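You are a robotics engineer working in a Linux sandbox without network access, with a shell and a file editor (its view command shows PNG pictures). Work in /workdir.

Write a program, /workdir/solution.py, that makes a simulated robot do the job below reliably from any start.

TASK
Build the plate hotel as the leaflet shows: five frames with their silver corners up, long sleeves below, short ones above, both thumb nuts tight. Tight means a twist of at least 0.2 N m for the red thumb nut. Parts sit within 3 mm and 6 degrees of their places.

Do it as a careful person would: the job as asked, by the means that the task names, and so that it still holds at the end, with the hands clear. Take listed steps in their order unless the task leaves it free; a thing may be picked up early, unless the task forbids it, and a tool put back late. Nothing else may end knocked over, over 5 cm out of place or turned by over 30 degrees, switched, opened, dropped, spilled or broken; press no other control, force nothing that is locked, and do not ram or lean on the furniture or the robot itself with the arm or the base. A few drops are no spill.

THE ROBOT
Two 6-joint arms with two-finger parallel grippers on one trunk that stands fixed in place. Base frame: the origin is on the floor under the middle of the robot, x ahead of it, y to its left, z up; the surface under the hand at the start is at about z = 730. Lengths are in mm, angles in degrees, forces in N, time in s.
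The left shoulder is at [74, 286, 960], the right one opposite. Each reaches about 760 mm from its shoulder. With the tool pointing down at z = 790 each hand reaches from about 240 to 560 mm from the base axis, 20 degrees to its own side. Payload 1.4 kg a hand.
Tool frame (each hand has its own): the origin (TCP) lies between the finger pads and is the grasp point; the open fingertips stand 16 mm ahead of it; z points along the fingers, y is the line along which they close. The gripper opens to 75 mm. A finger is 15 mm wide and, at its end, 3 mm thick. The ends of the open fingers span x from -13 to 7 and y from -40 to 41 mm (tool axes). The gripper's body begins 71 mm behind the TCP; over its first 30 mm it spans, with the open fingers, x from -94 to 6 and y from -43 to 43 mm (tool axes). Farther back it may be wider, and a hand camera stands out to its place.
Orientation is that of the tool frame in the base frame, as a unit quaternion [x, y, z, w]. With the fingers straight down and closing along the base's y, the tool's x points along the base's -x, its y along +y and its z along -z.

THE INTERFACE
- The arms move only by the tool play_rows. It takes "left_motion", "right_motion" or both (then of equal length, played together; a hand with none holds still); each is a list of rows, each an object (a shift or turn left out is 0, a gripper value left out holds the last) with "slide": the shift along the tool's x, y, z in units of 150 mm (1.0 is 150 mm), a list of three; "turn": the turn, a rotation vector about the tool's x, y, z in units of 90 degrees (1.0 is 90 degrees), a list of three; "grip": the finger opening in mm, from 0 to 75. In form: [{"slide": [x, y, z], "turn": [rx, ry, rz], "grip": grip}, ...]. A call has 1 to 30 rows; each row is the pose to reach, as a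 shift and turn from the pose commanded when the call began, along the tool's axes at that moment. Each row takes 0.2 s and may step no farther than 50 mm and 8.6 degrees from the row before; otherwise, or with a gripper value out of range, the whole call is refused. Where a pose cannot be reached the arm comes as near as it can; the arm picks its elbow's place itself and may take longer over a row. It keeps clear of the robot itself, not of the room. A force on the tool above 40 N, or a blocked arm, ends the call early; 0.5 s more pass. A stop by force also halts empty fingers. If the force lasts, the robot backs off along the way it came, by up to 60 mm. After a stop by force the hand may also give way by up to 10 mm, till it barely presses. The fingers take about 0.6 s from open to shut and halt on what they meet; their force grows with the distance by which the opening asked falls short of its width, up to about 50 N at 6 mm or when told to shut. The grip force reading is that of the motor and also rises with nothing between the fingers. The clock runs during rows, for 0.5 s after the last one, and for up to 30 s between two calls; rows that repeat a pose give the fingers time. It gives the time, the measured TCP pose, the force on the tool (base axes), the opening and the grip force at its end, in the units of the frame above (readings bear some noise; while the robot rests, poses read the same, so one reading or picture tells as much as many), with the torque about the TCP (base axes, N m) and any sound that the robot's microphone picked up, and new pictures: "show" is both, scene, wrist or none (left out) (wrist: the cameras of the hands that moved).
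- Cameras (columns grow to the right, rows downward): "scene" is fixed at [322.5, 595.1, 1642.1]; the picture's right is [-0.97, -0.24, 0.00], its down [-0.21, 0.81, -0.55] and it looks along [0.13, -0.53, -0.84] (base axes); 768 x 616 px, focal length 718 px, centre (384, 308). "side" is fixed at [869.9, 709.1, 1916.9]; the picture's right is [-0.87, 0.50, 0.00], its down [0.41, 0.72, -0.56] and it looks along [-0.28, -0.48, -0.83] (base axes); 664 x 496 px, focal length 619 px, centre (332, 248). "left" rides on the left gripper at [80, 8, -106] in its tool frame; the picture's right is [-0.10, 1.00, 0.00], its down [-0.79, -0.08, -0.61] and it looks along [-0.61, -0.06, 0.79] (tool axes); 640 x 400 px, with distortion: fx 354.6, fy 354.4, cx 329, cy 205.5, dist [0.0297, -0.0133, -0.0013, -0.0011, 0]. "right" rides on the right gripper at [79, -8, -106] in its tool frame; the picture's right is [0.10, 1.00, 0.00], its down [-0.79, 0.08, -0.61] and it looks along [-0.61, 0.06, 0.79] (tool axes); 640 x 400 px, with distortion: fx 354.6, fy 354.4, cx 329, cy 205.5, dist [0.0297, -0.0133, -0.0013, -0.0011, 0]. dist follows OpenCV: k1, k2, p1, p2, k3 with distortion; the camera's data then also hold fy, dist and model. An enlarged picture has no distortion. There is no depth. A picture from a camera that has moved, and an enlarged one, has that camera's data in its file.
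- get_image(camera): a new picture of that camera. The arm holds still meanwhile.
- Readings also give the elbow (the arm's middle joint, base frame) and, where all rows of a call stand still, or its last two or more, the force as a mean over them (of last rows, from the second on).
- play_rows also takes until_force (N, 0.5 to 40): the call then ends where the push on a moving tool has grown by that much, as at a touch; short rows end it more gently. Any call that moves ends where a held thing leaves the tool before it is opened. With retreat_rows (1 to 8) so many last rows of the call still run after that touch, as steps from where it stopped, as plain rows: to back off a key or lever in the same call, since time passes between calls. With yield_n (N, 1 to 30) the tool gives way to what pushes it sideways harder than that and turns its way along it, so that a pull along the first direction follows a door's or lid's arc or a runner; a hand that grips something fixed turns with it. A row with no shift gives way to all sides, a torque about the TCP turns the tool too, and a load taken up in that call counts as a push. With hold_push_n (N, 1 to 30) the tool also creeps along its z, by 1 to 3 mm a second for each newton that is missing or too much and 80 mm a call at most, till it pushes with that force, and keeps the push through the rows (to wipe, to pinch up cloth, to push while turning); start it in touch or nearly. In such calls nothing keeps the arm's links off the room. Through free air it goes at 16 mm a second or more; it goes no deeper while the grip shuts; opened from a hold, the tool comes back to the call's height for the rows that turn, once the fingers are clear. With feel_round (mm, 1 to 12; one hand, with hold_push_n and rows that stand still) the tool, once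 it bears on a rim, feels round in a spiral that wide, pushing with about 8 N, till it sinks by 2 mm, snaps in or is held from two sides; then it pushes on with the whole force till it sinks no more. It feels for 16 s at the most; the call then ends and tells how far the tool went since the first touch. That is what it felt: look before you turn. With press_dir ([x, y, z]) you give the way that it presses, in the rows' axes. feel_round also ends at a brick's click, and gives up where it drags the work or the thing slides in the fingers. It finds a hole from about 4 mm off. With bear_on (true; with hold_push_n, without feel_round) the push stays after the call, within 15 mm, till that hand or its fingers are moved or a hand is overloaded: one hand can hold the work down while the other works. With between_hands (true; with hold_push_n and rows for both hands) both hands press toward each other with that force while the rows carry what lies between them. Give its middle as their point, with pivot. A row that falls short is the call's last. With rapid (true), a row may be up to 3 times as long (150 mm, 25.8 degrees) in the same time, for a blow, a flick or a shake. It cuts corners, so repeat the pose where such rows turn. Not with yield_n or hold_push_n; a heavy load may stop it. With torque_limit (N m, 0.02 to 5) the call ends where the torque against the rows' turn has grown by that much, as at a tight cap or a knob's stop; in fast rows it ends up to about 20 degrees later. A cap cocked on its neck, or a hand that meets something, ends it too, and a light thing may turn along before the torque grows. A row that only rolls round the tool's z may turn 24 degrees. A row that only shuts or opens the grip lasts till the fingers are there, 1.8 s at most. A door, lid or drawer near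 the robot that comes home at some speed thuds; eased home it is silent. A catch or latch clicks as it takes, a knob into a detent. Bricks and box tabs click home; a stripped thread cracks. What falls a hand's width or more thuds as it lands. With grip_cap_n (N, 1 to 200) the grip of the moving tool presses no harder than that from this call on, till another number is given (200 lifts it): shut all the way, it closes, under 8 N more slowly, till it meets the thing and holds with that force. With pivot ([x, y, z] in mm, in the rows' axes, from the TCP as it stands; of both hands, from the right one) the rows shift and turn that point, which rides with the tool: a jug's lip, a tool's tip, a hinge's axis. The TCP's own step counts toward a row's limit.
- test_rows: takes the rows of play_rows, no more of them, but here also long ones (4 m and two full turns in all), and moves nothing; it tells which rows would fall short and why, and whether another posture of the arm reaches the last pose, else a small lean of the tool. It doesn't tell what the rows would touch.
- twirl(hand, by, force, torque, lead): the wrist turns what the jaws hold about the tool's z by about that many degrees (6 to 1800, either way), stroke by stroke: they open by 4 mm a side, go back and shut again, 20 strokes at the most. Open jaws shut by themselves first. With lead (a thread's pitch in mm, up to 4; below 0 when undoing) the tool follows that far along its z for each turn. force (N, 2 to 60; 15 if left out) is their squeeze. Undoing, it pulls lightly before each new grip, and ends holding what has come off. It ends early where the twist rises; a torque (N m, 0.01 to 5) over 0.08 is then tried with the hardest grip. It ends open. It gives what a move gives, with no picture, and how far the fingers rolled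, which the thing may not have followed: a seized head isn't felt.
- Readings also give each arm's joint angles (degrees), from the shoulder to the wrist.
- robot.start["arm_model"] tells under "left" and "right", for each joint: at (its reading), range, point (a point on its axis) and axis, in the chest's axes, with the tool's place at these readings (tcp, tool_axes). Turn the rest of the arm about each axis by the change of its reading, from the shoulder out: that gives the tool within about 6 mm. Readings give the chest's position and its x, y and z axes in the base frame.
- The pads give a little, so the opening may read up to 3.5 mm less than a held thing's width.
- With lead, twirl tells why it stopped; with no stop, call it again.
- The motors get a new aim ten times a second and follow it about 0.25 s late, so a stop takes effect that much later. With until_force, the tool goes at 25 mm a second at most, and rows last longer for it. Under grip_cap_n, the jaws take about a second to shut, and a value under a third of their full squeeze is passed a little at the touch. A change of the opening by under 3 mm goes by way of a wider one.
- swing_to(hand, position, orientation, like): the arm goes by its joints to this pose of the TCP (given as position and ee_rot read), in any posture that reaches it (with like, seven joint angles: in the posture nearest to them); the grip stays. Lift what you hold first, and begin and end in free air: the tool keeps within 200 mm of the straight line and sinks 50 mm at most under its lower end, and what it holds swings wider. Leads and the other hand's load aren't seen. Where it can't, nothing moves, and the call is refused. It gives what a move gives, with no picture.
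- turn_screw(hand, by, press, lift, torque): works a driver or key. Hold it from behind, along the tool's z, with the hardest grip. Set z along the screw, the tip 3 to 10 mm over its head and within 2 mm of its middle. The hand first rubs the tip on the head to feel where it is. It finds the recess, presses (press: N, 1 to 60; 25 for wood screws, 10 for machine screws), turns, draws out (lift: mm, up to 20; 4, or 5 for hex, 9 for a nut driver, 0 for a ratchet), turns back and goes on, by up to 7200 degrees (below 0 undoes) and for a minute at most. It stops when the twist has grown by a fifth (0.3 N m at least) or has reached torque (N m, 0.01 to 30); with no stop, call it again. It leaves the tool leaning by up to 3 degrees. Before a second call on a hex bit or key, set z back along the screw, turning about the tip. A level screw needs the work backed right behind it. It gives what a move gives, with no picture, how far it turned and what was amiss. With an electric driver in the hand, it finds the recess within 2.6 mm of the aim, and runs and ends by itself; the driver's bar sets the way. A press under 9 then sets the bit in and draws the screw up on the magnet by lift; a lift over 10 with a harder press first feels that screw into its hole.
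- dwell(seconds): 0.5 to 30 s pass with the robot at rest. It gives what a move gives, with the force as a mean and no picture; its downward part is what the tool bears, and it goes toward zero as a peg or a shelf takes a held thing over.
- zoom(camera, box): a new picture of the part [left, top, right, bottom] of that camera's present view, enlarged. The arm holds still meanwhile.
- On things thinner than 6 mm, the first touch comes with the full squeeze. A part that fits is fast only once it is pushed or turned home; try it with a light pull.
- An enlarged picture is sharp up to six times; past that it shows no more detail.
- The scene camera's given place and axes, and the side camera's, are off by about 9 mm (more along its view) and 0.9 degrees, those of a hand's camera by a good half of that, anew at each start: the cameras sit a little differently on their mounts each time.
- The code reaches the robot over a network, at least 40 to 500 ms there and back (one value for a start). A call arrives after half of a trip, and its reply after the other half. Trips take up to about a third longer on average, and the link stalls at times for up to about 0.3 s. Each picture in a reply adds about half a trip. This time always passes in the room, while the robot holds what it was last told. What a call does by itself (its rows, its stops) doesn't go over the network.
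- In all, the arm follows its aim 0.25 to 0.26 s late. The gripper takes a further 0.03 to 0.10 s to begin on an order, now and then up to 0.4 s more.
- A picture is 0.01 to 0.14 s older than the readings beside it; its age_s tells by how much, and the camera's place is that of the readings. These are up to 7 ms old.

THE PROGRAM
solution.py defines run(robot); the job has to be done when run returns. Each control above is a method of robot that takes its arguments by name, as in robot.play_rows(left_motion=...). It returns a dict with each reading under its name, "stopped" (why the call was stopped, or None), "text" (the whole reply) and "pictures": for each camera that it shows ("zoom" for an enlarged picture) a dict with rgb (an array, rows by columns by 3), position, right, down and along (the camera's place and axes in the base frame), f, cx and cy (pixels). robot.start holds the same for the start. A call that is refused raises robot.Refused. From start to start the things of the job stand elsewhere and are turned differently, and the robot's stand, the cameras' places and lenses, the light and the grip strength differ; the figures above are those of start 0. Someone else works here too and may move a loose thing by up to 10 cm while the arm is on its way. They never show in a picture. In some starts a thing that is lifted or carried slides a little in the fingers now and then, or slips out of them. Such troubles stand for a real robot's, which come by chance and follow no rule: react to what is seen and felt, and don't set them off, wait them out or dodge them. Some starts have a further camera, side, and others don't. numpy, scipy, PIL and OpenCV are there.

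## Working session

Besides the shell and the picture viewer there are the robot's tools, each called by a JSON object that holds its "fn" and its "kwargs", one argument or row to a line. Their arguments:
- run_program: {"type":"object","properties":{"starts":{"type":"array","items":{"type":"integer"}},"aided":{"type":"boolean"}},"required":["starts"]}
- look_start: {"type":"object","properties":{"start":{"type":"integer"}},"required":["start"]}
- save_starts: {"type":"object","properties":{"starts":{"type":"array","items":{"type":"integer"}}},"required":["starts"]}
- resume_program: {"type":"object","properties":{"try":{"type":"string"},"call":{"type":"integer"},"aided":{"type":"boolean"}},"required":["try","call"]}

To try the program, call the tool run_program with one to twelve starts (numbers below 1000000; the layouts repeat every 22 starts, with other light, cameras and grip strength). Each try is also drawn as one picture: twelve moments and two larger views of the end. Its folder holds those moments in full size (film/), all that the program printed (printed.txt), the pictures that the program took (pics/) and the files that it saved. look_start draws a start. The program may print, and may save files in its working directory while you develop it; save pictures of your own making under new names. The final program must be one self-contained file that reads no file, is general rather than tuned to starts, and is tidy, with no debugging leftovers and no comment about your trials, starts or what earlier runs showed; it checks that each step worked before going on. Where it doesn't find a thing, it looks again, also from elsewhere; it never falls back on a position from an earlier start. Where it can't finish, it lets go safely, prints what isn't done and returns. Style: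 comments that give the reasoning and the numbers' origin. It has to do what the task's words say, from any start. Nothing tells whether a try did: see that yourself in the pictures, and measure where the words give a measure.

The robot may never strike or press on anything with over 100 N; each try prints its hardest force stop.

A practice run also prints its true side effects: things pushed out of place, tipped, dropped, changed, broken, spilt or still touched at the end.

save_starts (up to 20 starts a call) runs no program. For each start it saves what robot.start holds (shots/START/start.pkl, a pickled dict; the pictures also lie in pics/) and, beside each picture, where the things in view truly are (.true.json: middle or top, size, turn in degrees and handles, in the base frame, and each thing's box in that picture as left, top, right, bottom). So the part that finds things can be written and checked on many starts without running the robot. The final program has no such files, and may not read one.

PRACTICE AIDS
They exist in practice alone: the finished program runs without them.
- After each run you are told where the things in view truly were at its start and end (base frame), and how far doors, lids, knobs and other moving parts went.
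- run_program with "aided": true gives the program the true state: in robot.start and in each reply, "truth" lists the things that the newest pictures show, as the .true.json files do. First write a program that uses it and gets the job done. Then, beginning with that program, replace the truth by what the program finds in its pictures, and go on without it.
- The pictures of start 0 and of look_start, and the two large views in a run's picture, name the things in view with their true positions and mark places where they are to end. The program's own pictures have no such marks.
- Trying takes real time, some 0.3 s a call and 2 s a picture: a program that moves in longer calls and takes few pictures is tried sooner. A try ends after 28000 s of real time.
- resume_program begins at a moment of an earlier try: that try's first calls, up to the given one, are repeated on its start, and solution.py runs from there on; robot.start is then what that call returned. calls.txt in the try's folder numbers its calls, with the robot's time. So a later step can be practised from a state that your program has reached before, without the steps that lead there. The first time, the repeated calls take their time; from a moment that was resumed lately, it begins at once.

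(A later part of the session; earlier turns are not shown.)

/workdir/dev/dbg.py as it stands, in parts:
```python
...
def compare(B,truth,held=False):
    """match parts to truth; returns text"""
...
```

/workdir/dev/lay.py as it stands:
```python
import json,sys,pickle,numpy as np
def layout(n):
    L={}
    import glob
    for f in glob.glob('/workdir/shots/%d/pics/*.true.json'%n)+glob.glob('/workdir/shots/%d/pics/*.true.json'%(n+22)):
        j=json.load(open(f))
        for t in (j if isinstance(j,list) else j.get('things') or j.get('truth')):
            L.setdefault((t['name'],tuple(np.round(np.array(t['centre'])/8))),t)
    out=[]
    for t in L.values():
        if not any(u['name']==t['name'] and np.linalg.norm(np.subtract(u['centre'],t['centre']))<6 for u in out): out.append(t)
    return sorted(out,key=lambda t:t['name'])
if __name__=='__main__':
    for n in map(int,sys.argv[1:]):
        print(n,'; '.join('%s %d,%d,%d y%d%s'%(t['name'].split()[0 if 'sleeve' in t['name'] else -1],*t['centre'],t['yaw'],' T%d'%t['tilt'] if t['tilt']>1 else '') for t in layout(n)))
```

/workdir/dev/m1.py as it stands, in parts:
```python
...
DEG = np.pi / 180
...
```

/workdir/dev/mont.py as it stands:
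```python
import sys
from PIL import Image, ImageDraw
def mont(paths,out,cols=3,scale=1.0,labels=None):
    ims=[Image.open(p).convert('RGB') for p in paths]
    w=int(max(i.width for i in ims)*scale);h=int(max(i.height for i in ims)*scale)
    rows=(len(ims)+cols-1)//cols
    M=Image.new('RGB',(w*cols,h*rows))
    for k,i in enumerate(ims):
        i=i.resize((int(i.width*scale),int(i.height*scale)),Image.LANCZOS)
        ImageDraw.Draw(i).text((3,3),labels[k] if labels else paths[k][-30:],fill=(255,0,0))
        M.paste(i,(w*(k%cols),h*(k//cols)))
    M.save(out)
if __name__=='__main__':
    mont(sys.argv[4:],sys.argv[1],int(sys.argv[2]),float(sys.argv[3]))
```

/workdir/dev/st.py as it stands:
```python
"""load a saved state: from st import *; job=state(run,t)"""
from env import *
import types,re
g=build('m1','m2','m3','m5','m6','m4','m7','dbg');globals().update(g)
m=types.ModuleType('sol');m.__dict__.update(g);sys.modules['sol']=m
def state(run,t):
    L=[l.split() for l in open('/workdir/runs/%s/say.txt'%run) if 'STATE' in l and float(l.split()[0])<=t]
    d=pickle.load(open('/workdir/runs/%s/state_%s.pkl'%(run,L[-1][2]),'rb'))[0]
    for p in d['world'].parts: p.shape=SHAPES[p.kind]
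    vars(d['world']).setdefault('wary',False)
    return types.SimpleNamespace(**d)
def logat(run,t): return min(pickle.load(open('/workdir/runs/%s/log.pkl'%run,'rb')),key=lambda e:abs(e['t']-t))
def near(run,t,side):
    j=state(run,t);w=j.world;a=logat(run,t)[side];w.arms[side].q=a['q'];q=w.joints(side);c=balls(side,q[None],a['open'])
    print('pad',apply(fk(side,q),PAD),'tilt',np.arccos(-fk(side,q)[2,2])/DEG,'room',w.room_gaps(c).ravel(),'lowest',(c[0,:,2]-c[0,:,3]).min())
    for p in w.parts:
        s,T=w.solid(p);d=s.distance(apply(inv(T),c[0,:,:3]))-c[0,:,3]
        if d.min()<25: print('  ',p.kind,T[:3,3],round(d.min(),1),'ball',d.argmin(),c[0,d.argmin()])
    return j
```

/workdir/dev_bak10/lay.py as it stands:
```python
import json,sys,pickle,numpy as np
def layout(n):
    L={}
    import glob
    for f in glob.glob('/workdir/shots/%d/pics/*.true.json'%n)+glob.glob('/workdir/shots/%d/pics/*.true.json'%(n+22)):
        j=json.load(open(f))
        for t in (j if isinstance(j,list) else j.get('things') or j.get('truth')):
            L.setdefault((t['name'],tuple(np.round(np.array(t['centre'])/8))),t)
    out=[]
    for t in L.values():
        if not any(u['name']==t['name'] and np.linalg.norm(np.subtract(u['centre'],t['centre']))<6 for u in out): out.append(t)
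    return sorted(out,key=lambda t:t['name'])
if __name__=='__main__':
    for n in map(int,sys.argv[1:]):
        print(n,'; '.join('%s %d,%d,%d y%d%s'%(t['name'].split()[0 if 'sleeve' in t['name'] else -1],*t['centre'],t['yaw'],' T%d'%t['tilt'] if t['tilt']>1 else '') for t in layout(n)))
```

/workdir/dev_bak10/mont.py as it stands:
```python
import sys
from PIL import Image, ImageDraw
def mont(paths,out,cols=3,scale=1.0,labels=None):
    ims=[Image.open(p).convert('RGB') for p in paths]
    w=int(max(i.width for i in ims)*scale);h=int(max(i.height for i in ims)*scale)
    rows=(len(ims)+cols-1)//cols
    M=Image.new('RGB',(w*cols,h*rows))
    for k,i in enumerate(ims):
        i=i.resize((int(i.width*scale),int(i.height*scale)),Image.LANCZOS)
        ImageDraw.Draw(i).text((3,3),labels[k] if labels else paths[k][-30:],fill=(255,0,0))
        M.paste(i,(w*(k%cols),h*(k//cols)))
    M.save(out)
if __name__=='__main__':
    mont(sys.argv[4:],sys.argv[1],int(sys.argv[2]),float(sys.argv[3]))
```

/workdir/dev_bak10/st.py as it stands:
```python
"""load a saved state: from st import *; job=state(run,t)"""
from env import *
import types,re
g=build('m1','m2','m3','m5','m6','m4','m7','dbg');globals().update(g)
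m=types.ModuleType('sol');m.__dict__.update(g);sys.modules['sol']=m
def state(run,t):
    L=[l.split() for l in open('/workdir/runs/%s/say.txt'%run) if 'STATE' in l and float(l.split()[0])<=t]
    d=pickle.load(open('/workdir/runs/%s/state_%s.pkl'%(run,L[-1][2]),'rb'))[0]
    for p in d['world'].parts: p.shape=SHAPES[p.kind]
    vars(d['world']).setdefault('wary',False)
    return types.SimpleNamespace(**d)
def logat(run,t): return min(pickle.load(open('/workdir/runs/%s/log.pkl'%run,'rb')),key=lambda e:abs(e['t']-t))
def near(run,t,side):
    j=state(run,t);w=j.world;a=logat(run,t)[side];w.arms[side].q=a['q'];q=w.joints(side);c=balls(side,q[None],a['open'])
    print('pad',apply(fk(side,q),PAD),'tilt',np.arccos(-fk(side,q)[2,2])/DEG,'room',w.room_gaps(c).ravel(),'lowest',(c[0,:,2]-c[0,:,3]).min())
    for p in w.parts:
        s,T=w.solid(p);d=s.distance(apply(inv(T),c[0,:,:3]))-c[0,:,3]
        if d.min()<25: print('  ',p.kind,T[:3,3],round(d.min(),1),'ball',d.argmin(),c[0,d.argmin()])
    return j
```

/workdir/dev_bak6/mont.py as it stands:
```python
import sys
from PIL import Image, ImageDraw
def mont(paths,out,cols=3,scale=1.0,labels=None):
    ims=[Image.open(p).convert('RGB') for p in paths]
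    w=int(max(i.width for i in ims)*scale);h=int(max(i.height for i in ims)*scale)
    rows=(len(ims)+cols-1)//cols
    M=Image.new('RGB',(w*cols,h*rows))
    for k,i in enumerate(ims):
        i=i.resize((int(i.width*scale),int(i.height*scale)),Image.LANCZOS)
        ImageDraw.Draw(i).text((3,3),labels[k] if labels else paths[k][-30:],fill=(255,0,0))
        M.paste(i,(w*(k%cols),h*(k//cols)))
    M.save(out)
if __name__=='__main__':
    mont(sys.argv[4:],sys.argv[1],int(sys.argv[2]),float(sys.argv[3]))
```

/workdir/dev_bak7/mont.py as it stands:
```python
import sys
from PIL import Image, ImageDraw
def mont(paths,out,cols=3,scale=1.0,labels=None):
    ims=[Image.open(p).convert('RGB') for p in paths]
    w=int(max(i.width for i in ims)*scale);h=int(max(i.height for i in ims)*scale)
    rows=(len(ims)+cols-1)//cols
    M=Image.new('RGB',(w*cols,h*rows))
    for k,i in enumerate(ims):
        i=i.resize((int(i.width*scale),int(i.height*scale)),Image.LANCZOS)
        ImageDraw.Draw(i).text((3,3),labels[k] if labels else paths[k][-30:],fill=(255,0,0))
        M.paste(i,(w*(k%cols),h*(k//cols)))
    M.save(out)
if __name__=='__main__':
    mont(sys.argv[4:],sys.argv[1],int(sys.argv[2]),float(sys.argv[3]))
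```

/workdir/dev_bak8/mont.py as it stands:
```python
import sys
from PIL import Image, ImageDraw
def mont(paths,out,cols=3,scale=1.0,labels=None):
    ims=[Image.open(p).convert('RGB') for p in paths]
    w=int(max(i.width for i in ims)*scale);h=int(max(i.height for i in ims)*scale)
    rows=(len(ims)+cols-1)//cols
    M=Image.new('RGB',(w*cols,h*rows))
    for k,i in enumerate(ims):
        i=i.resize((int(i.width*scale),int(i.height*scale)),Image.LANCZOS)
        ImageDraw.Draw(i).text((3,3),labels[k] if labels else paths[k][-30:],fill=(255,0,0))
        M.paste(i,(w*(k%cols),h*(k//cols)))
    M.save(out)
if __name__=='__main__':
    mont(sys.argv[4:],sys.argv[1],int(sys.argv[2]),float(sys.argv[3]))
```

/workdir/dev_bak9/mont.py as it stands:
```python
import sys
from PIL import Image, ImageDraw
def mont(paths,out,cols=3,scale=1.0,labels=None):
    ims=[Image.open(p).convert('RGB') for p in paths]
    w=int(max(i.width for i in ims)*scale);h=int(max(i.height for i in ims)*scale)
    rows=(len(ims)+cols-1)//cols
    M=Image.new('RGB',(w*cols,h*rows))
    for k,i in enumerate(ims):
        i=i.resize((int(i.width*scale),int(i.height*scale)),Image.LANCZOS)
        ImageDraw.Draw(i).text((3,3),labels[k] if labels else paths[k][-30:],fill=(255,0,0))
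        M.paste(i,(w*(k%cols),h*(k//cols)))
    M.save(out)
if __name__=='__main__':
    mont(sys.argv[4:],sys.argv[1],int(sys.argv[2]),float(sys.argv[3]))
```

{"fn": "run_program", "kwargs": {
  "starts": [30,32,54,52,29,74,48],
  "aided": true
}}

```text
start 30: the program ran to its end; ended at 119 s after 66 calls; force stops 0; side effects: none; picture: runs/025_start30/film.png
truly, at the start (base frame, mm): hotel base middle [590.0, 7.0, 837.0], turned 94.0 degrees; plate frame middle [651.0, 323.0, 739.0], turned -95.0 degrees; long sleeve middle [668.0, 141.0, 750.0], turned 139.0 degrees; long sleeve middle [454.0, -171.0, 750.0], turned -14.0 degrees; plate frame middle [768.0, -211.0, 739.0], turned 69.0 degrees; long sleeve middle [491.0, 25.0, 750.0], turned -36.0 degrees; long sleeve middle [386.0, 160.0, 750.0], turned -164.0 degrees; plate frame middle [511.0, 299.0, 739.0], turned -94.0 degrees; short sleeve middle [325.0, 162.0, 742.0], turned -60.0 degrees; short sleeve middle [354.0, -249.0, 742.0], turned 14.0 degrees; plate frame middle [553.0, -316.0, 739.0], turned 105.0 degrees; short sleeve middle [398.0, -101.0, 742.0], turned 106.0 degrees; short sleeve middle [450.0, -123.0, 742.0], turned -36.0 degrees; plate frame middle [381.0, 300.0, 739.0], turned -85.0 degrees; red thumb nut middle [523.0, 147.0, 738.0], turned -63.0 degrees; red thumb nut middle [405.0, -161.0, 738.0], turned -110.0 degrees
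truly, at the end (base frame, mm): hotel base middle [590.0, 7.0, 837.0], turned 94.0 degrees; plate frame middle [651.0, 323.0, 739.0], turned -95.0 degrees; long sleeve middle [668.0, 141.0, 750.0], turned 139.0 degrees; long sleeve middle [454.0, -171.0, 750.0], turned -14.0 degrees; plate frame middle [768.0, -211.0, 739.0], turned 69.0 degrees; long sleeve middle [491.0, 25.0, 750.0], turned -36.0 degrees; long sleeve middle [386.0, 160.0, 750.0], turned -164.0 degrees; plate frame middle [511.0, 299.0, 739.0], turned -94.0 degrees; short sleeve middle [325.0, 162.0, 742.0], turned -60.0 degrees; short sleeve middle [354.0, -249.0, 742.0], turned 14.0 degrees; plate frame middle [553.0, -316.0, 739.0], turned 105.0 degrees; short sleeve middle [398.0, -101.0, 742.0], turned 106.0 degrees; short sleeve middle [450.0, -123.0, 742.0], turned -36.0 degrees; plate frame middle [590.0, 7.0, 753.0], turned -86.0 degrees; red thumb nut middle [523.0, 147.0, 738.0], turned -63.0 degrees; red thumb nut middle [405.0, -161.0, 738.0], turned -110.0 degrees
At 95 s: injected drop.
stack 1 tight set() t 118.6

start 32: the program ran to its end; ended at 605 s after 357 calls; force stops 0; side effects: none; picture: runs/025_start32/film.png
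truly, at the start (base frame, mm): hotel base middle [568.0, -3.0, 837.0], turned -91.0 degrees; plate frame middle [644.0, 218.0, 739.0], turned -92.0 degrees; long sleeve middle [329.0, -56.0, 750.0], turned -50.0 degrees; long sleeve middle [429.0, -58.0, 756.0], turned 143.0 degrees; plate frame middle [663.0, -245.0, 739.0], turned 110.0 degrees; long sleeve middle [458.0, 124.0, 750.0], turned 139.0 degrees; long sleeve middle [433.0, -177.0, 750.0], turned 117.0 degrees; plate frame middle [517.0, 269.0, 739.0], turned -86.0 degrees; short sleeve middle [420.0, 30.0, 748.0], turned 98.0 degrees; short sleeve middle [484.0, 74.0, 742.0], turned -111.0 degrees; plate frame middle [494.0, -355.0, 739.0], turned -90.0 degrees; short sleeve middle [552.0, -191.0, 742.0], turned -93.0 degrees; short sleeve middle [325.0, -130.0, 742.0], turned -33.0 degrees; plate frame middle [383.0, 230.0, 739.0], turned -90.0 degrees; red thumb nut middle [378.0, -293.0, 738.0], turned -19.0 degrees; red thumb nut middle [373.0, -345.0, 738.0], turned 13.0 degrees
truly, at the end (base frame, mm): hotel base middle [566.0, -2.0, 837.0], turned -89.0 degrees; plate frame middle [644.0, 218.0, 739.0], turned -92.0 degrees; long sleeve middle [329.0, -56.0, 750.0], turned -50.0 degrees; long sleeve middle [429.0, -58.0, 756.0], turned 143.0 degrees; plate frame middle [663.0, -245.0, 739.0], turned 110.0 degrees; long sleeve middle [458.0, 124.0, 750.0], turned 139.0 degrees; long sleeve middle [433.0, -177.0, 750.0], turned 117.0 degrees; plate frame middle [520.0, 271.0, 739.0], turned -86.0 degrees; short sleeve middle [420.0, 30.0, 748.0], turned 98.0 degrees; short sleeve middle [484.0, 74.0, 742.0], turned -111.0 degrees; plate frame middle [566.0, -2.0, 753.0], turned -90.0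 degrees; short sleeve middle [552.0, -191.0, 742.0], turned -93.0 degrees; short sleeve middle [325.0, -130.0, 742.0], turned -33.0 degrees; plate frame middle [387.0, 215.0, 739.0], turned -91.0 degrees; red thumb nut middle [378.0, -293.0, 738.0], turned -19.0 degrees; red thumb nut middle [373.0, -345.0, 738.0], turned 13.0 degrees
At 92 s: injected drop.
At 456 s: the frame does not go on its rod.
stack 1 tight set() t 604.9

start 54: the program ran to its end; ended at 254 s after 140 calls; force stops 0; side effects: none; picture: runs/025_start54/film.png
truly, at the start (base frame, mm): hotel base middle [568.0, -3.0, 837.0], turned -91.0 degrees; plate frame middle [644.0, 218.0, 739.0], turned -92.0 degrees; long sleeve middle [329.0, -56.0, 750.0], turned -50.0 degrees; long sleeve middle [429.0, -58.0, 756.0], turned 143.0 degrees; plate frame middle [663.0, -245.0, 739.0], turned 110.0 degrees; long sleeve middle [458.0, 124.0, 750.0], turned 139.0 degrees; long sleeve middle [433.0, -177.0, 750.0], turned 117.0 degrees; plate frame middle [517.0, 269.0, 739.0], turned -86.0 degrees; short sleeve middle [420.0, 30.0, 748.0], turned 98.0 degrees; short sleeve middle [484.0, 74.0, 742.0], turned -111.0 degrees; plate frame middle [494.0, -355.0, 739.0], turned -90.0 degrees; short sleeve middle [552.0, -191.0, 742.0], turned -93.0 degrees; short sleeve middle [325.0, -130.0, 742.0], turned -33.0 degrees; plate frame middle [383.0, 230.0, 739.0], turned -90.0 degrees; red thumb nut middle [378.0, -293.0, 738.0], turned -19.0 degrees; red thumb nut middle [373.0, -345.0, 738.0], turned 13.0 degrees
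truly, at the end (base frame, mm): hotel base middle [568.0, -3.0, 837.0], turned -91.0 degrees; plate frame middle [644.0, 218.0, 739.0], turned -92.0 degrees; long sleeve middle [329.0, -56.0, 750.0], turned -50.0 degrees; long sleeve middle [429.0, -58.0, 756.0], turned 143.0 degrees; plate frame middle [663.0, -245.0, 739.0], turned 110.0 degrees; long sleeve middle [458.0, 124.0, 750.0], turned 139.0 degrees; long sleeve middle [433.0, -177.0, 750.0], turned 117.0 degrees; plate frame middle [568.0, -3.0, 753.0], turned -91.0 degrees; short sleeve middle [420.0, 30.0, 748.0], turned 98.0 degrees; short sleeve middle [484.0, 74.0, 742.0], turned -111.0 degrees; plate frame middle [494.0, -355.0, 739.0], turned -90.0 degrees; short sleeve middle [552.0, -191.0, 742.0], turned -93.0 degrees; short sleeve middle [325.0, -130.0, 742.0], turned -33.0 degrees; plate frame middle [362.0, 221.0, 739.0], turned -76.0 degrees; red thumb nut middle [378.0, -293.0, 738.0], turned -19.0 degrees; red thumb nut middle [373.0, -345.0, 738.0], turned 13.0 degrees
At 115 s: injected drop.
stack 1 tight set() t 253.1

start 52: the program ran to its end; ended at 185 s after 103 calls; force stops 0; side effects: none; picture: runs/025_start52/film.png
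truly, at the start (base frame, mm): hotel base middle [590.0, 7.0, 837.0], turned 94.0 degrees; plate frame middle [651.0, 323.0, 739.0], turned -95.0 degrees; long sleeve middle [668.0, 141.0, 750.0], turned 139.0 degrees; long sleeve middle [454.0, -171.0, 750.0], turned -14.0 degrees; plate frame middle [768.0, -211.0, 739.0], turned 69.0 degrees; long sleeve middle [491.0, 25.0, 750.0], turned -36.0 degrees; long sleeve middle [386.0, 160.0, 750.0], turned -164.0 degrees; plate frame middle [511.0, 299.0, 739.0], turned -94.0 degrees; short sleeve middle [325.0, 162.0, 742.0], turned -60.0 degrees; short sleeve middle [354.0, -249.0, 742.0], turned 14.0 degrees; plate frame middle [553.0, -316.0, 739.0], turned 105.0 degrees; short sleeve middle [398.0, -101.0, 742.0], turned 106.0 degrees; short sleeve middle [450.0, -123.0, 742.0], turned -36.0 degrees; plate frame middle [381.0, 300.0, 739.0], turned -85.0 degrees; red thumb nut middle [523.0, 147.0, 738.0], turned -63.0 degrees; red thumb nut middle [405.0, -161.0, 738.0], turned -110.0 degrees
truly, at the end (base frame, mm): hotel base middle [590.0, 7.0, 837.0], turned 94.0 degrees; plate frame middle [651.0, 323.0, 739.0], turned -95.0 degrees; long sleeve middle [668.0, 141.0, 750.0], turned 139.0 degrees; long sleeve middle [454.0, -171.0, 750.0], turned -14.0 degrees; plate frame middle [768.0, -211.0, 739.0], turned 69.0 degrees; long sleeve middle [491.0, 25.0, 750.0], turned -36.0 degrees; long sleeve middle [386.0, 160.0, 750.0], turned -164.0 degrees; plate frame middle [511.0, 299.0, 739.0], turned -94.0 degrees; short sleeve middle [325.0, 162.0, 742.0], turned -60.0 degrees; short sleeve middle [354.0, -249.0, 742.0], turned 14.0 degrees; plate frame middle [553.0, -316.0, 739.0], turned 105.0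 degrees; short sleeve middle [398.0, -101.0, 742.0], turned 106.0 degrees; short sleeve middle [450.0, -123.0, 742.0], turned -36.0 degrees; plate frame middle [381.0, 300.0, 739.0], turned -85.0 degrees; red thumb nut middle [523.0, 147.0, 738.0], turned -63.0 degrees; red thumb nut middle [597.0, -77.0, 947.0], turned -108.0 degrees
At 83 s: injected drop.
At 101 s: the thumb nut is not where it was.
At 116 s: the thumb nut is not where it was.
At 132 s: the thumb nut is not where it was.
At 147 s: the thumb nut is not where it was.
At 162 s: the thumb nut is not where it was.
At 177 s: the thumb nut is not where it was.
Not done: thumb nut (part 1 of 15) not fitted; long sleeve (part 2 of 15) not fitted; long sleeve (part 3 of 15) not fitted; frame (part 4 of 15) not fitted; long sleeve (part 5 of 15) not fitted; long sleeve (part 6 of 15) not fitted; frame (part 7 of 15) not fitted; short sleeve (part 8 of 15) not fitted; short sleeve (part 9 of 15) not fitted; frame (part 10 of 15) not fitted; short sleeve (part 11 of 15) not fitted; short sleeve (part 12 of 15) not fitted; frame (part 13 of 15) not fitted; thumb nut (part 14 of 15) not fitted; thumb nut (part 15 of 15) not fitted; left thumb nut not tight; right thumb nut not tight.
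stack 0 tight set() t 184.8

start 29: the program ran to its end; ended at 126 s after 59 calls; force stops 0; side effects: none; picture: runs/025_start29/film.png
truly, at the start (base frame, mm): hotel base middle [565.0, 26.0, 837.0], turned -79.0 degrees; plate frame middle [646.0, 288.0, 739.0], turned -94.0 degrees; long sleeve middle [379.0, 45.0, 756.0], turned -140.0 degrees; long sleeve middle [315.0, -62.0, 750.0], turned 65.0 degrees; plate frame middle [775.0, -189.0, 739.0], turned 46.0 degrees; long sleeve middle [349.0, -240.0, 750.0], turned 95.0 degrees; long sleeve middle [417.0, 35.0, 756.0], turned 134.0 degrees; plate frame middle [512.0, 277.0, 739.0], turned -95.0 degrees; short sleeve middle [334.0, 107.0, 742.0], turned -162.0 degrees; short sleeve middle [690.0, 31.0, 742.0], turned -65.0 degrees; plate frame middle [464.0, -231.0, 739.0], turned -102.0 degrees; short sleeve middle [368.0, -188.0, 742.0], turned 42.0 degrees; short sleeve middle [327.0, -9.0, 742.0], turned -80.0 degrees; plate frame middle [386.0, 244.0, 739.0], turned -88.0 degrees; red thumb nut middle [492.0, -403.0, 738.0], turned -34.0 degrees; red thumb nut middle [565.0, -328.0, 738.0], turned -172.0 degrees
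truly, at the end (base frame, mm): hotel base middle [565.0, 26.0, 837.0], turned -79.0 degrees; plate frame middle [646.0, 288.0, 739.0], turned -94.0 degrees; long sleeve middle [379.0, 45.0, 756.0], turned -140.0 degrees; long sleeve middle [315.0, -62.0, 750.0], turned 65.0 degrees; plate frame middle [614.0, -216.0, 739.0], turned 103.0 degrees; long sleeve middle [349.0, -240.0, 750.0], turned 95.0 degrees; long sleeve middle [417.0, 35.0, 756.0], turned 134.0 degrees; plate frame middle [512.0, 277.0, 739.0], turned -95.0 degrees; short sleeve middle [334.0, 107.0, 742.0], turned -162.0 degrees; short sleeve middle [690.0, 31.0, 742.0], turned -65.0 degrees; plate frame middle [464.0, -231.0, 739.0], turned -102.0 degrees; short sleeve middle [368.0, -188.0, 742.0], turned 42.0 degrees; short sleeve middle [327.0, -9.0, 742.0], turned -80.0 degrees; plate frame middle [386.0, 244.0, 739.0], turned -88.0 degrees; red thumb nut middle [492.0, -403.0, 738.0], turned -34.0 degrees; red thumb nut middle [565.0, -328.0, 738.0], turned -172.0 degrees
At 85 s: a frame cannot be fetched.
At 105 s: a frame cannot be fetched.
stack 0 tight set() t 125.6

start 74: the program ran to its end; ended at 97 s after 55 calls; force stops 0; side effects: none; picture: runs/025_start74/film.png
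truly, at the start (base frame, mm): hotel base middle [590.0, 7.0, 837.0], turned 94.0 degrees; plate frame middle [651.0, 323.0, 739.0], turned -95.0 degrees; long sleeve middle [668.0, 141.0, 750.0], turned 139.0 degrees; long sleeve middle [454.0, -171.0, 750.0], turned -14.0 degrees; plate frame middle [768.0, -211.0, 739.0], turned 69.0 degrees; long sleeve middle [491.0, 25.0, 750.0], turned -36.0 degrees; long sleeve middle [386.0, 160.0, 750.0], turned -164.0 degrees; plate frame middle [511.0, 299.0, 739.0], turned -94.0 degrees; short sleeve middle [325.0, 162.0, 742.0], turned -60.0 degrees; short sleeve middle [354.0, -249.0, 742.0], turned 14.0 degrees; plate frame middle [553.0, -316.0, 739.0], turned 105.0 degrees; short sleeve middle [398.0, -101.0, 742.0], turned 106.0 degrees; short sleeve middle [450.0, -123.0, 742.0], turned -36.0 degrees; plate frame middle [381.0, 300.0, 739.0], turned -85.0 degrees; red thumb nut middle [523.0, 147.0, 738.0], turned -63.0 degrees; red thumb nut middle [405.0, -161.0, 738.0], turned -110.0 degrees
truly, at the end (base frame, mm): hotel base middle [590.0, 7.0, 837.0], turned 94.0 degrees; plate frame middle [651.0, 323.0, 739.0], turned -95.0 degrees; long sleeve middle [668.0, 141.0, 750.0], turned 139.0 degrees; long sleeve middle [454.0, -171.0, 750.0], turned -14.0 degrees; plate frame middle [784.0, -208.0, 739.0], turned 76.0 degrees; long sleeve middle [491.0, 25.0, 750.0], turned -36.0 degrees; long sleeve middle [386.0, 160.0, 750.0], turned -164.0 degrees; plate frame middle [511.0, 299.0, 739.0], turned -94.0 degrees; short sleeve middle [325.0, 162.0, 742.0], turned -60.0 degrees; short sleeve middle [354.0, -249.0, 742.0], turned 14.0 degrees; plate frame middle [553.0, -316.0, 739.0], turned 105.0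 degrees; short sleeve middle [398.0, -101.0, 742.0], turned 106.0 degrees; short sleeve middle [450.0, -123.0, 742.0], turned -36.0 degrees; plate frame middle [381.0, 300.0, 739.0], turned -85.0 degrees; red thumb nut middle [523.0, 147.0, 738.0], turned -63.0 degrees; red thumb nut middle [405.0, -161.0, 738.0], turned -110.0 degrees
At 50 s: the frame is not where it was.
At 68 s: the frame is not where it was.
At 86 s: the frame is not where it was.
stack 0 tight set() t 94.5

start 48: the program ran to its end; ended at 201 s after 82 calls; force stops 0; side effects: none; picture: runs/025_start48/film.png
truly, at the start (base frame, mm): hotel base middle [602.0, -1.0, 837.0], turned -86.0 degrees; plate frame middle [676.0, 243.0, 739.0], turned -90.0 degrees; long sleeve middle [751.0, -75.0, 750.0], turned -103.0 degrees; long sleeve middle [430.0, -89.0, 756.0], turned 31.0 degrees; plate frame middle [757.0, -284.0, 739.0], turned -18.0 degrees; long sleeve middle [380.0, 93.0, 750.0], turned -137.0 degrees; long sleeve middle [449.0, -155.0, 750.0], turned 46.0 degrees; plate frame middle [561.0, 256.0, 739.0], turned -92.0 degrees; short sleeve middle [457.0, -275.0, 742.0], turned -122.0 degrees; short sleeve middle [385.0, -281.0, 742.0], turned -75.0 degrees; plate frame middle [565.0, -283.0, 739.0], turned -94.0 degrees; short sleeve middle [692.0, 3.0, 742.0], turned 121.0 degrees; short sleeve middle [645.0, -146.0, 742.0], turned -125.0 degrees; plate frame middle [427.0, 279.0, 739.0], turned -83.0 degrees; red thumb nut middle [509.0, -457.0, 738.0], turned -170.0 degrees; red thumb nut middle [406.0, -329.0, 738.0], turned -130.0 degrees
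truly, at the end (base frame, mm): hotel base middle [602.0, -1.0, 837.0], turned -86.0 degrees; plate frame middle [676.0, 243.0, 739.0], turned -90.0 degrees; long sleeve middle [751.0, -75.0, 750.0], turned -103.0 degrees; long sleeve middle [430.0, -89.0, 756.0], turned 31.0 degrees; plate frame middle [757.0, -284.0, 739.0], turned -18.0 degrees; long sleeve middle [380.0, 93.0, 750.0], turned -137.0 degrees; long sleeve middle [449.0, -155.0, 750.0], turned 46.0 degrees; plate frame middle [561.0, 256.0, 739.0], turned -92.0 degrees; short sleeve middle [457.0, -275.0, 742.0], turned -122.0 degrees; short sleeve middle [385.0, -281.0, 742.0], turned -75.0 degrees; plate frame middle [470.0, -384.0, 739.0], turned -136.0 degrees; short sleeve middle [692.0, 3.0, 742.0], turned 121.0 degrees; short sleeve middle [370.0, -28.0, 742.0], turned -96.0 degrees; plate frame middle [427.0, 279.0, 739.0], turned -83.0 degrees; red thumb nut middle [509.0, -457.0, 738.0], turned -170.0 degrees; red thumb nut middle [406.0, -329.0, 738.0], turned -130.0 degrees
At 106 s: a frame cannot be fetched.
At 125 s: a frame cannot be fetched.
At 140 s: a frame cannot be fetched.
At 155 s: a frame cannot be fetched.
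At 170 s: a frame cannot be fetched.
At 184 s: a frame cannot be fetched.
Not done: frame (part 1 of 15) not fitted; long sleeve (part 2 of 15) not fitted; long sleeve (part 3 of 15) not fitted; frame (part 4 of 15) not fitted; long sleeve (part 5 of 15) not fitted; long sleeve (part 6 of 15) not fitted; frame (part 7 of 15) not fitted; short sleeve (part 8 of 15) not fitted; short sleeve (part 9 of 15) not fitted; frame (part 10 of 15) not fitted; short sleeve (part 11 of 15) not fitted; short sleeve (part 12 of 15) not fitted; frame (part 13 of 15) not fitted; thumb nut (part 14 of 15) not fitted; thumb nut (part 15 of 15) not fitted; left thumb nut not tight; right thumb nut not tight.
stack 0 tight set() t 201.1
```

```bash
cd /workdir; cd runs; for s in 48 74 29; do echo == $s; grep -v "pic.*scene\|pic.*side\|STATE" 025_start$s/say.txt | awk '$1>40' | cut -c1-210 | head -34; done
```

```text
== 48
  40.1     pic 12 right  fi0.97/1.00 ba!0.00/0.30 |base [ 9.15  4.55 -0.01  1.34]
  43.8     pic 14 right  fi0.97/1.00 |base [9.11 6.18 0.18 1.32]
  43.8     pic 15 left  fi0.93/1.00 fr!0.44/0.17 |base [9.22 5.89 0.21 1.34]
  43.8 station 2 [ 578.92 -120.  ] 90.0 694.28 best 694.28 stay 1425.37 [('frame', array([ 578., -278.]), 6.0), ('long', array([761., -67.]), 187.0), ('short', array([ 656., -140.]), 3.0)]
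  43.8 fetch to [380. -20. 730.] 45.0 0
  43.8 take short right [ 656.1  -139.77  729.78] cost 2.83 tilt 38.0 width 18.0 pitch 0 thread 36.0
  55.9     pic 18 right  fi0.95/1.00 |base [9.8  7.26 0.26 1.38]
  59.7    trim [ 0.98 -0.91  2.62] [-0.1  -0.27 -0.18]
  60.7    trim [-1.08 -0.91  1.32] [-0.15  0.43 -0.08]
  61.6    trim [-1.35 -0.54  1.18] [ 0.02  0.47 -0.17]
  62.4    trim [-1.36 -0.43  1.2 ] [ 0.19  0.53 -0.46]
  63.4   shut 16.8 52.1
  66.9     pic 19 right  sh0.98/0.50 |base [9.8  7.26 0.26 1.38]
  78.1     pic 20 right  fi0.96/1.00 |base [9.43 6.71 0.2  1.33]
  78.1 station 2 [ 579.16 -120.  ] 90.0 674.31 best 674.31 stay 1427.16 [('frame', array([ 578., -277.]), 6.0), ('long', array([762., -66.]), 190.0)]
  78.1 fetch to [ 480. -380.  730.] -135.0 0
  78.1 take frame right [ 577.99 -277.11  729.98] cost 6.21 tilt 40.01 width 47 pitch 0 thread 65.0
  87.0     pic 22 right  fi1.00/1.00 |base [9.34 6.89 0.16 1.32]
  87.0   way up frame 0.84 0.68
  91.2    trim [2.26 0.18 0.66] [-0.08 -0.57  0.1 ]
  92.7   shut 46.4 52.1
  96.2     pic 23 right  fr0.83/0.70 |base [9.34 6.89 0.16 1.32] |frame [12.2   5.3   0.34  0.95]
 105.9     pic 24 right  fi1.00/1.00 |base [8.97 6.39 0.16 1.26]
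 105.9 station 2 [ 578.71 -120.  ] 90.0 649.6 best 649.6 stay 1425.25 [('long', array([761., -66.]), 187.0)]
 105.9 MISHAP a frame cannot be fetched
 125.2 station 2 [ 578.71 -120.  ] 90.0 649.61 best 649.61 stay 1425.26 [('long', array([761., -66.]), 187.0)]
 125.2 MISHAP a frame cannot be fetched
 125.2 station 2 [ 578.71 -120.  ] 90.0 649.63 best 649.63 stay 1425.28 [('long', array([761., -66.]), 187.0)]
 125.2 MISHAP a frame cannot be fetched
 125.2 station 2 [ 578.71 -120.  ] 90.0 649.66 best 649.66 stay 1425.32 [('long', array([761., -66.]), 187.0)]
 125.2 MISHAP a frame cannot be fetched
 125.2 station 2 [ 578.71 -120.  ] 90.0 649.68 best 649.68 stay 1425.33 [('long', array([761., -66.]), 187.0)]
 125.2 MISHAP a frame cannot be fetched
 125.2 station 2 [ 578.71 -120.  ] 90.0 649.7 best 649.7 stay 1425.36 [('long', array([761., -66.]), 188.0)]
== 74
  42.5     pic 14 right  fi0.95/1.00
  42.5     pic 15 left  fi0.95/1.00
  42.5 far [ 753.76 -231.1   735.96] 697.18
  42.5 take frame right [ 753.76 -231.1   729.96] cost 46.94 tilt 49.0 width 47 pitch 0 tow 70.0
  50.0     pic 17 right  fi0.99/1.00 fr!0.00/0.58 fr!0.00/0.58
  50.0 MISHAP the frame is not where it was
  58.3     pic 18 left  fi0.95/1.00 fr!0.57/0.99 fr!0.70/0.99 fr!0.69/1.00
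  58.3 far [ 758.98 -231.94  736.  ] 702.28
  58.3 fetch to [ 400. -300.  730.] -105.0 0
  58.3 take frame right [ 758.98 -231.94  730.  ] cost 34.06 tilt 45.0 width 47 pitch 0 fetch 70.33
  67.9     pic 21 right  fi0.99/1.00 fr!0.19/0.93 fr!0.20/0.93
  67.9 MISHAP the frame is not where it was
  76.4     pic 22 left  fi0.96/1.00 fr!0.59/0.99 fr!0.70/0.99 fr!0.71/1.00
  76.4 far [ 761.46 -231.55  736.  ] 704.79
  76.4 fetch to [ 400. -300.  730.] -105.0 0
  76.4 take frame right [ 761.46 -231.55  730.  ] cost 77.31 tilt 45.0 width 47 pitch 0 fetch 70.33
  86.0     pic 25 right  fi0.95/1.00 fr!0.00/0.85 fr!0.00/0.85
  86.0 MISHAP the frame is not where it was
  94.5     pic 26 left  fi0.96/1.00 fr!0.57/0.99 fr!0.69/0.99 fr!0.69/1.00
  94.5 far [ 770.68 -229.09  736.  ] 714.21
  94.5 END cpu 22.38
== 29
  43.1     pic 14 right  fi0.97/1.00
  43.1     pic 15 left  fi0.97/1.00
  43.1 far [ 785.13 -168.9   735.94] 736.88
  43.1 take frame right [ 785.13 -168.9   729.94] cost 51.39 tilt 52.51 width 47 pitch 0 tow 70.0
  50.7     pic 17 right  fi1.00/1.00
  50.7   way up frame 0.91 0.72
  54.6    trim [ 0.05  1.06 -0.69] [0.44 0.24 0.25]
  56.1   shut 46.1 56.0
  56.1 tow [-29.27 -63.59  -0.  ]
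  63.9     pic 18 right  fi1.00/1.00
  63.9 far [ 740.61 -226.93  735.95] 684.52
  63.9 fetch to [ 620. -200.  730.] -75.0 0
  63.9 take frame right [ 740.6  -226.94  729.95] cost 12.2 tilt 44.96 width 47 pitch 0 thread 65.0
  66.8     pic 19 right  fi1.00/1.00
  66.8   way up frame 0.86 0.82
  70.7    trim [1.48 0.5  1.16] [ 0.09 -0.56 -0.  ]
  72.2   shut 46.4 56.1
  75.8     pic 20 right  fr0.84/0.73
  85.1     pic 21 right  fi0.98/1.00
  85.1 far [641.26 305.94 735.93] 839.66
  85.1 MISHAP a frame cannot be fetched
 105.3     pic 22 left  fi0.94/1.00
 105.3 far [641.39 306.06 736.  ] 839.84
 105.3 MISHAP a frame cannot be fetched
 125.6     pic 23 left  fi0.91/1.00
 125.6 far [641.59 306.05 736.  ] 839.97
 125.6 END cpu 42.94
```

```bash
cd /workdir/runs/025_start74; rm -f /tmp/m.png; python3 ../../dev/mont.py /tmp/m.png 2 .5 d017* d021* d018* d011*; awk '$1<43' say.txt | cut -c1-200
```

```text
   0.0     pic 1 scene  fi0.95/1.00 fi0.90/1.00 pl!0.39/0.80 pl!0.17/1.00
   0.0     pic 2 side  
   0.0     pic 3 right  sh!0.40/1.00 sh!0.00/1.00
   0.0     pic 4 left  
  11.4     pic 5 left  fi0.94/1.00 |base [-1.85 -3.41  0.03 -0.31]
  14.5     pic 6 left  fi0.95/1.00 |base [-1.32 -3.42  0.04 -0.32]
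  18.2     pic 7 left  fi0.97/1.00 |base [-1.69 -3.87  0.04 -0.28]
  22.2     pic 8 left  fi0.92/1.00 ba!0.33/0.27 |base [-1.75 -3.72  0.04 -0.31]
  28.1     pic 9 right  fi0.93/1.00 ba!0.60/0.51
  31.3     pic 10 right  fi0.94/1.00 |base [ -5.48 -11.16   0.17  -0.42]
  35.0     pic 11 right  fi0.96/1.00
  39.0     pic 12 right  fi0.96/1.00 ba!0.00/0.32
  42.5     pic 13 scene  
  42.5     pic 14 right  fi0.95/1.00
  42.5     pic 15 left  fi0.95/1.00
  42.5     pic 16 side  
  42.5 STATE 26 0 True
  42.5 far [ 753.76 -231.1   735.96] 697.18
  42.5 take frame right [ 753.76 -231.1   729.96] cost 46.94 tilt 49.0 width 47 pitch 0 tow 70.0
```

View /tmp/m.png

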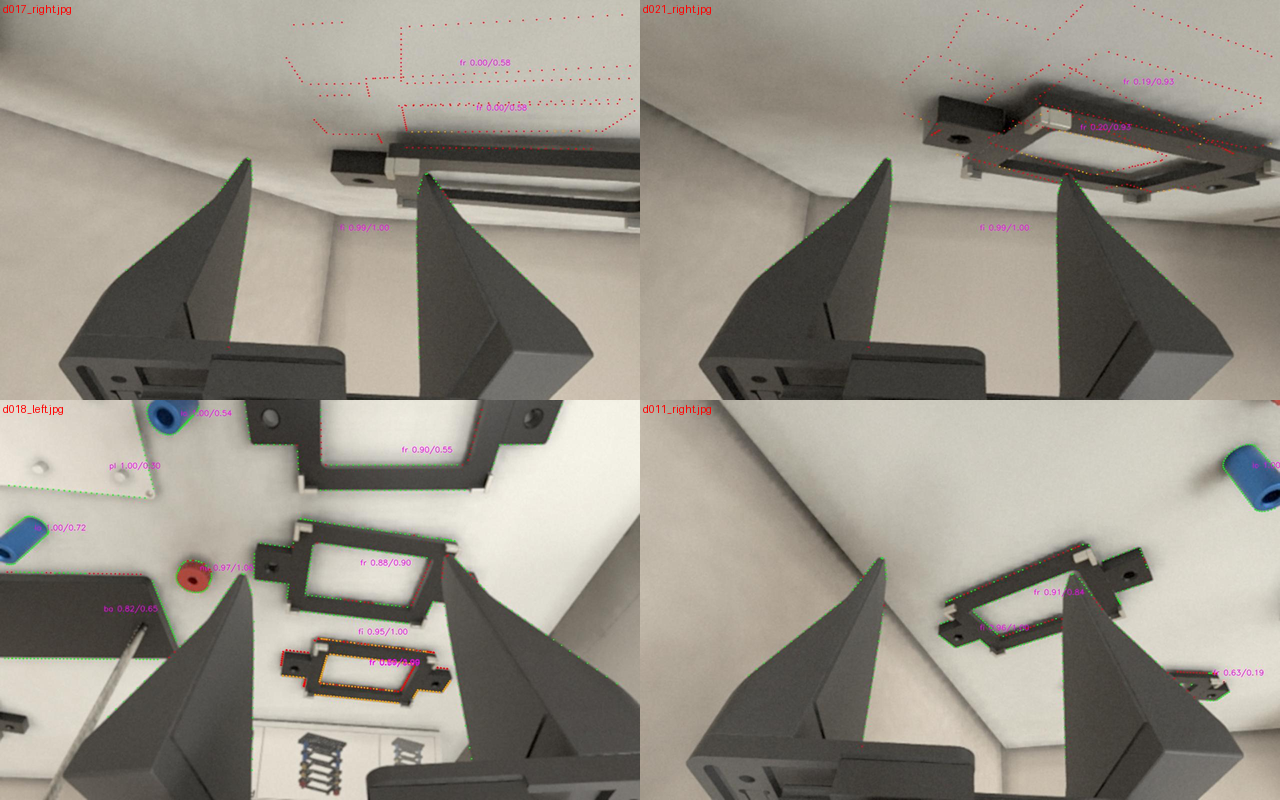

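```bash
cd /workdir/runs/025_start74; ls pics | head -8; rm -f /tmp/m.png; python3 ../../dev/mont.py /tmp/m.png 2 .5 d003* d009* d010* d012* d013* d014*; cd ../../dev; python3 - <<'EOF'
from st import *
from lay import layout
j=state('025_start74',43);w=j.world
print({k:(w.x[i]/DEG).round(1) for k,i in w.slots.items() if isinstance(k,tuple) and k[1] in('zero','sag')})
for k in ('left','right','scene','side'): print(k,w.x[w.slots[k]][:3],w.x[w.slots[k]][3:]/DEG)
for k,e,t in compare(w,layout(8))[0]: print(k,t['centre'],e)
EOF
```

```text
000_left.json
000_left.png
000_right.json
000_right.png
000_scene.json
000_scene.png
000_side.json
000_side.png
{('left', 'zero'): array([-1.8, -1.7,  0.7, -0.5, -1.1, -2.9]), ('left', 'sag'): array([0.1, 0.1, 0.2]), ('right', 'zero'): array([-1.4, -0.5,  0.6,  3.5,  0.9,  0.4]), ('right', 'sag'): array([0. , 0. , 0.3])}
left [-4.87 -0.59  8.88] [ 0.12 -0.6   0.45]
right [-3.73  0.02 -1.59] [-0.02 -0.01 -0.04]
scene [-6.46 -8.09  2.77] [-0.15  1.02  1.54]
side [-18.87  -9.08   3.34] [-0.61  1.35  0.96]
base [590.0, 7.0, 837.0] [ -7.36 -15.4    0.14  -1.16]
long [668.0, 141.0, 750.0] [ -4.72 -16.64  -0.53   0.09]
long [454.0, -171.0, 750.0] [-13.56 -11.57   0.18   0.19]
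long [491.0, 25.0, 750.0] [ -8.19 -12.13  -0.17   0.11]
long [386.0, 160.0, 750.0] [-4.22 -8.71  0.48  0.08]
frame [651.0, 323.0, 739.0] [  0.35 -16.24  -0.02  -1.76]
frame [768.0, -211.0, 739.0] [-14.24 -20.1   -0.04  -1.27]
frame [511.0, 299.0, 739.0] [ -0.59 -12.41  -0.05  -1.59]
frame [553.0, -316.0, 739.0] [-17.38 -14.61   0.02  -1.09]
frame [381.0, 300.0, 739.0] [-0.56 -8.87  0.04 -1.39]
nut [523.0, 147.0, 738.0] [ -4.67 -12.78  -0.9    0.09]
nut [405.0, -161.0, 738.0] [-13.87  -9.78  -0.25   0.16]
short [325.0, 162.0, 742.0] [-4.17 -6.73  0.32  0.6 ]
short [354.0, -249.0, 742.0] [-15.59  -8.94   0.22   0.81]
short [398.0, -101.0, 742.0] [-11.38  -9.29   0.35   0.15]
short [450.0, -123.0, 742.0] [-11.75 -11.48   0.4    0.26]
```

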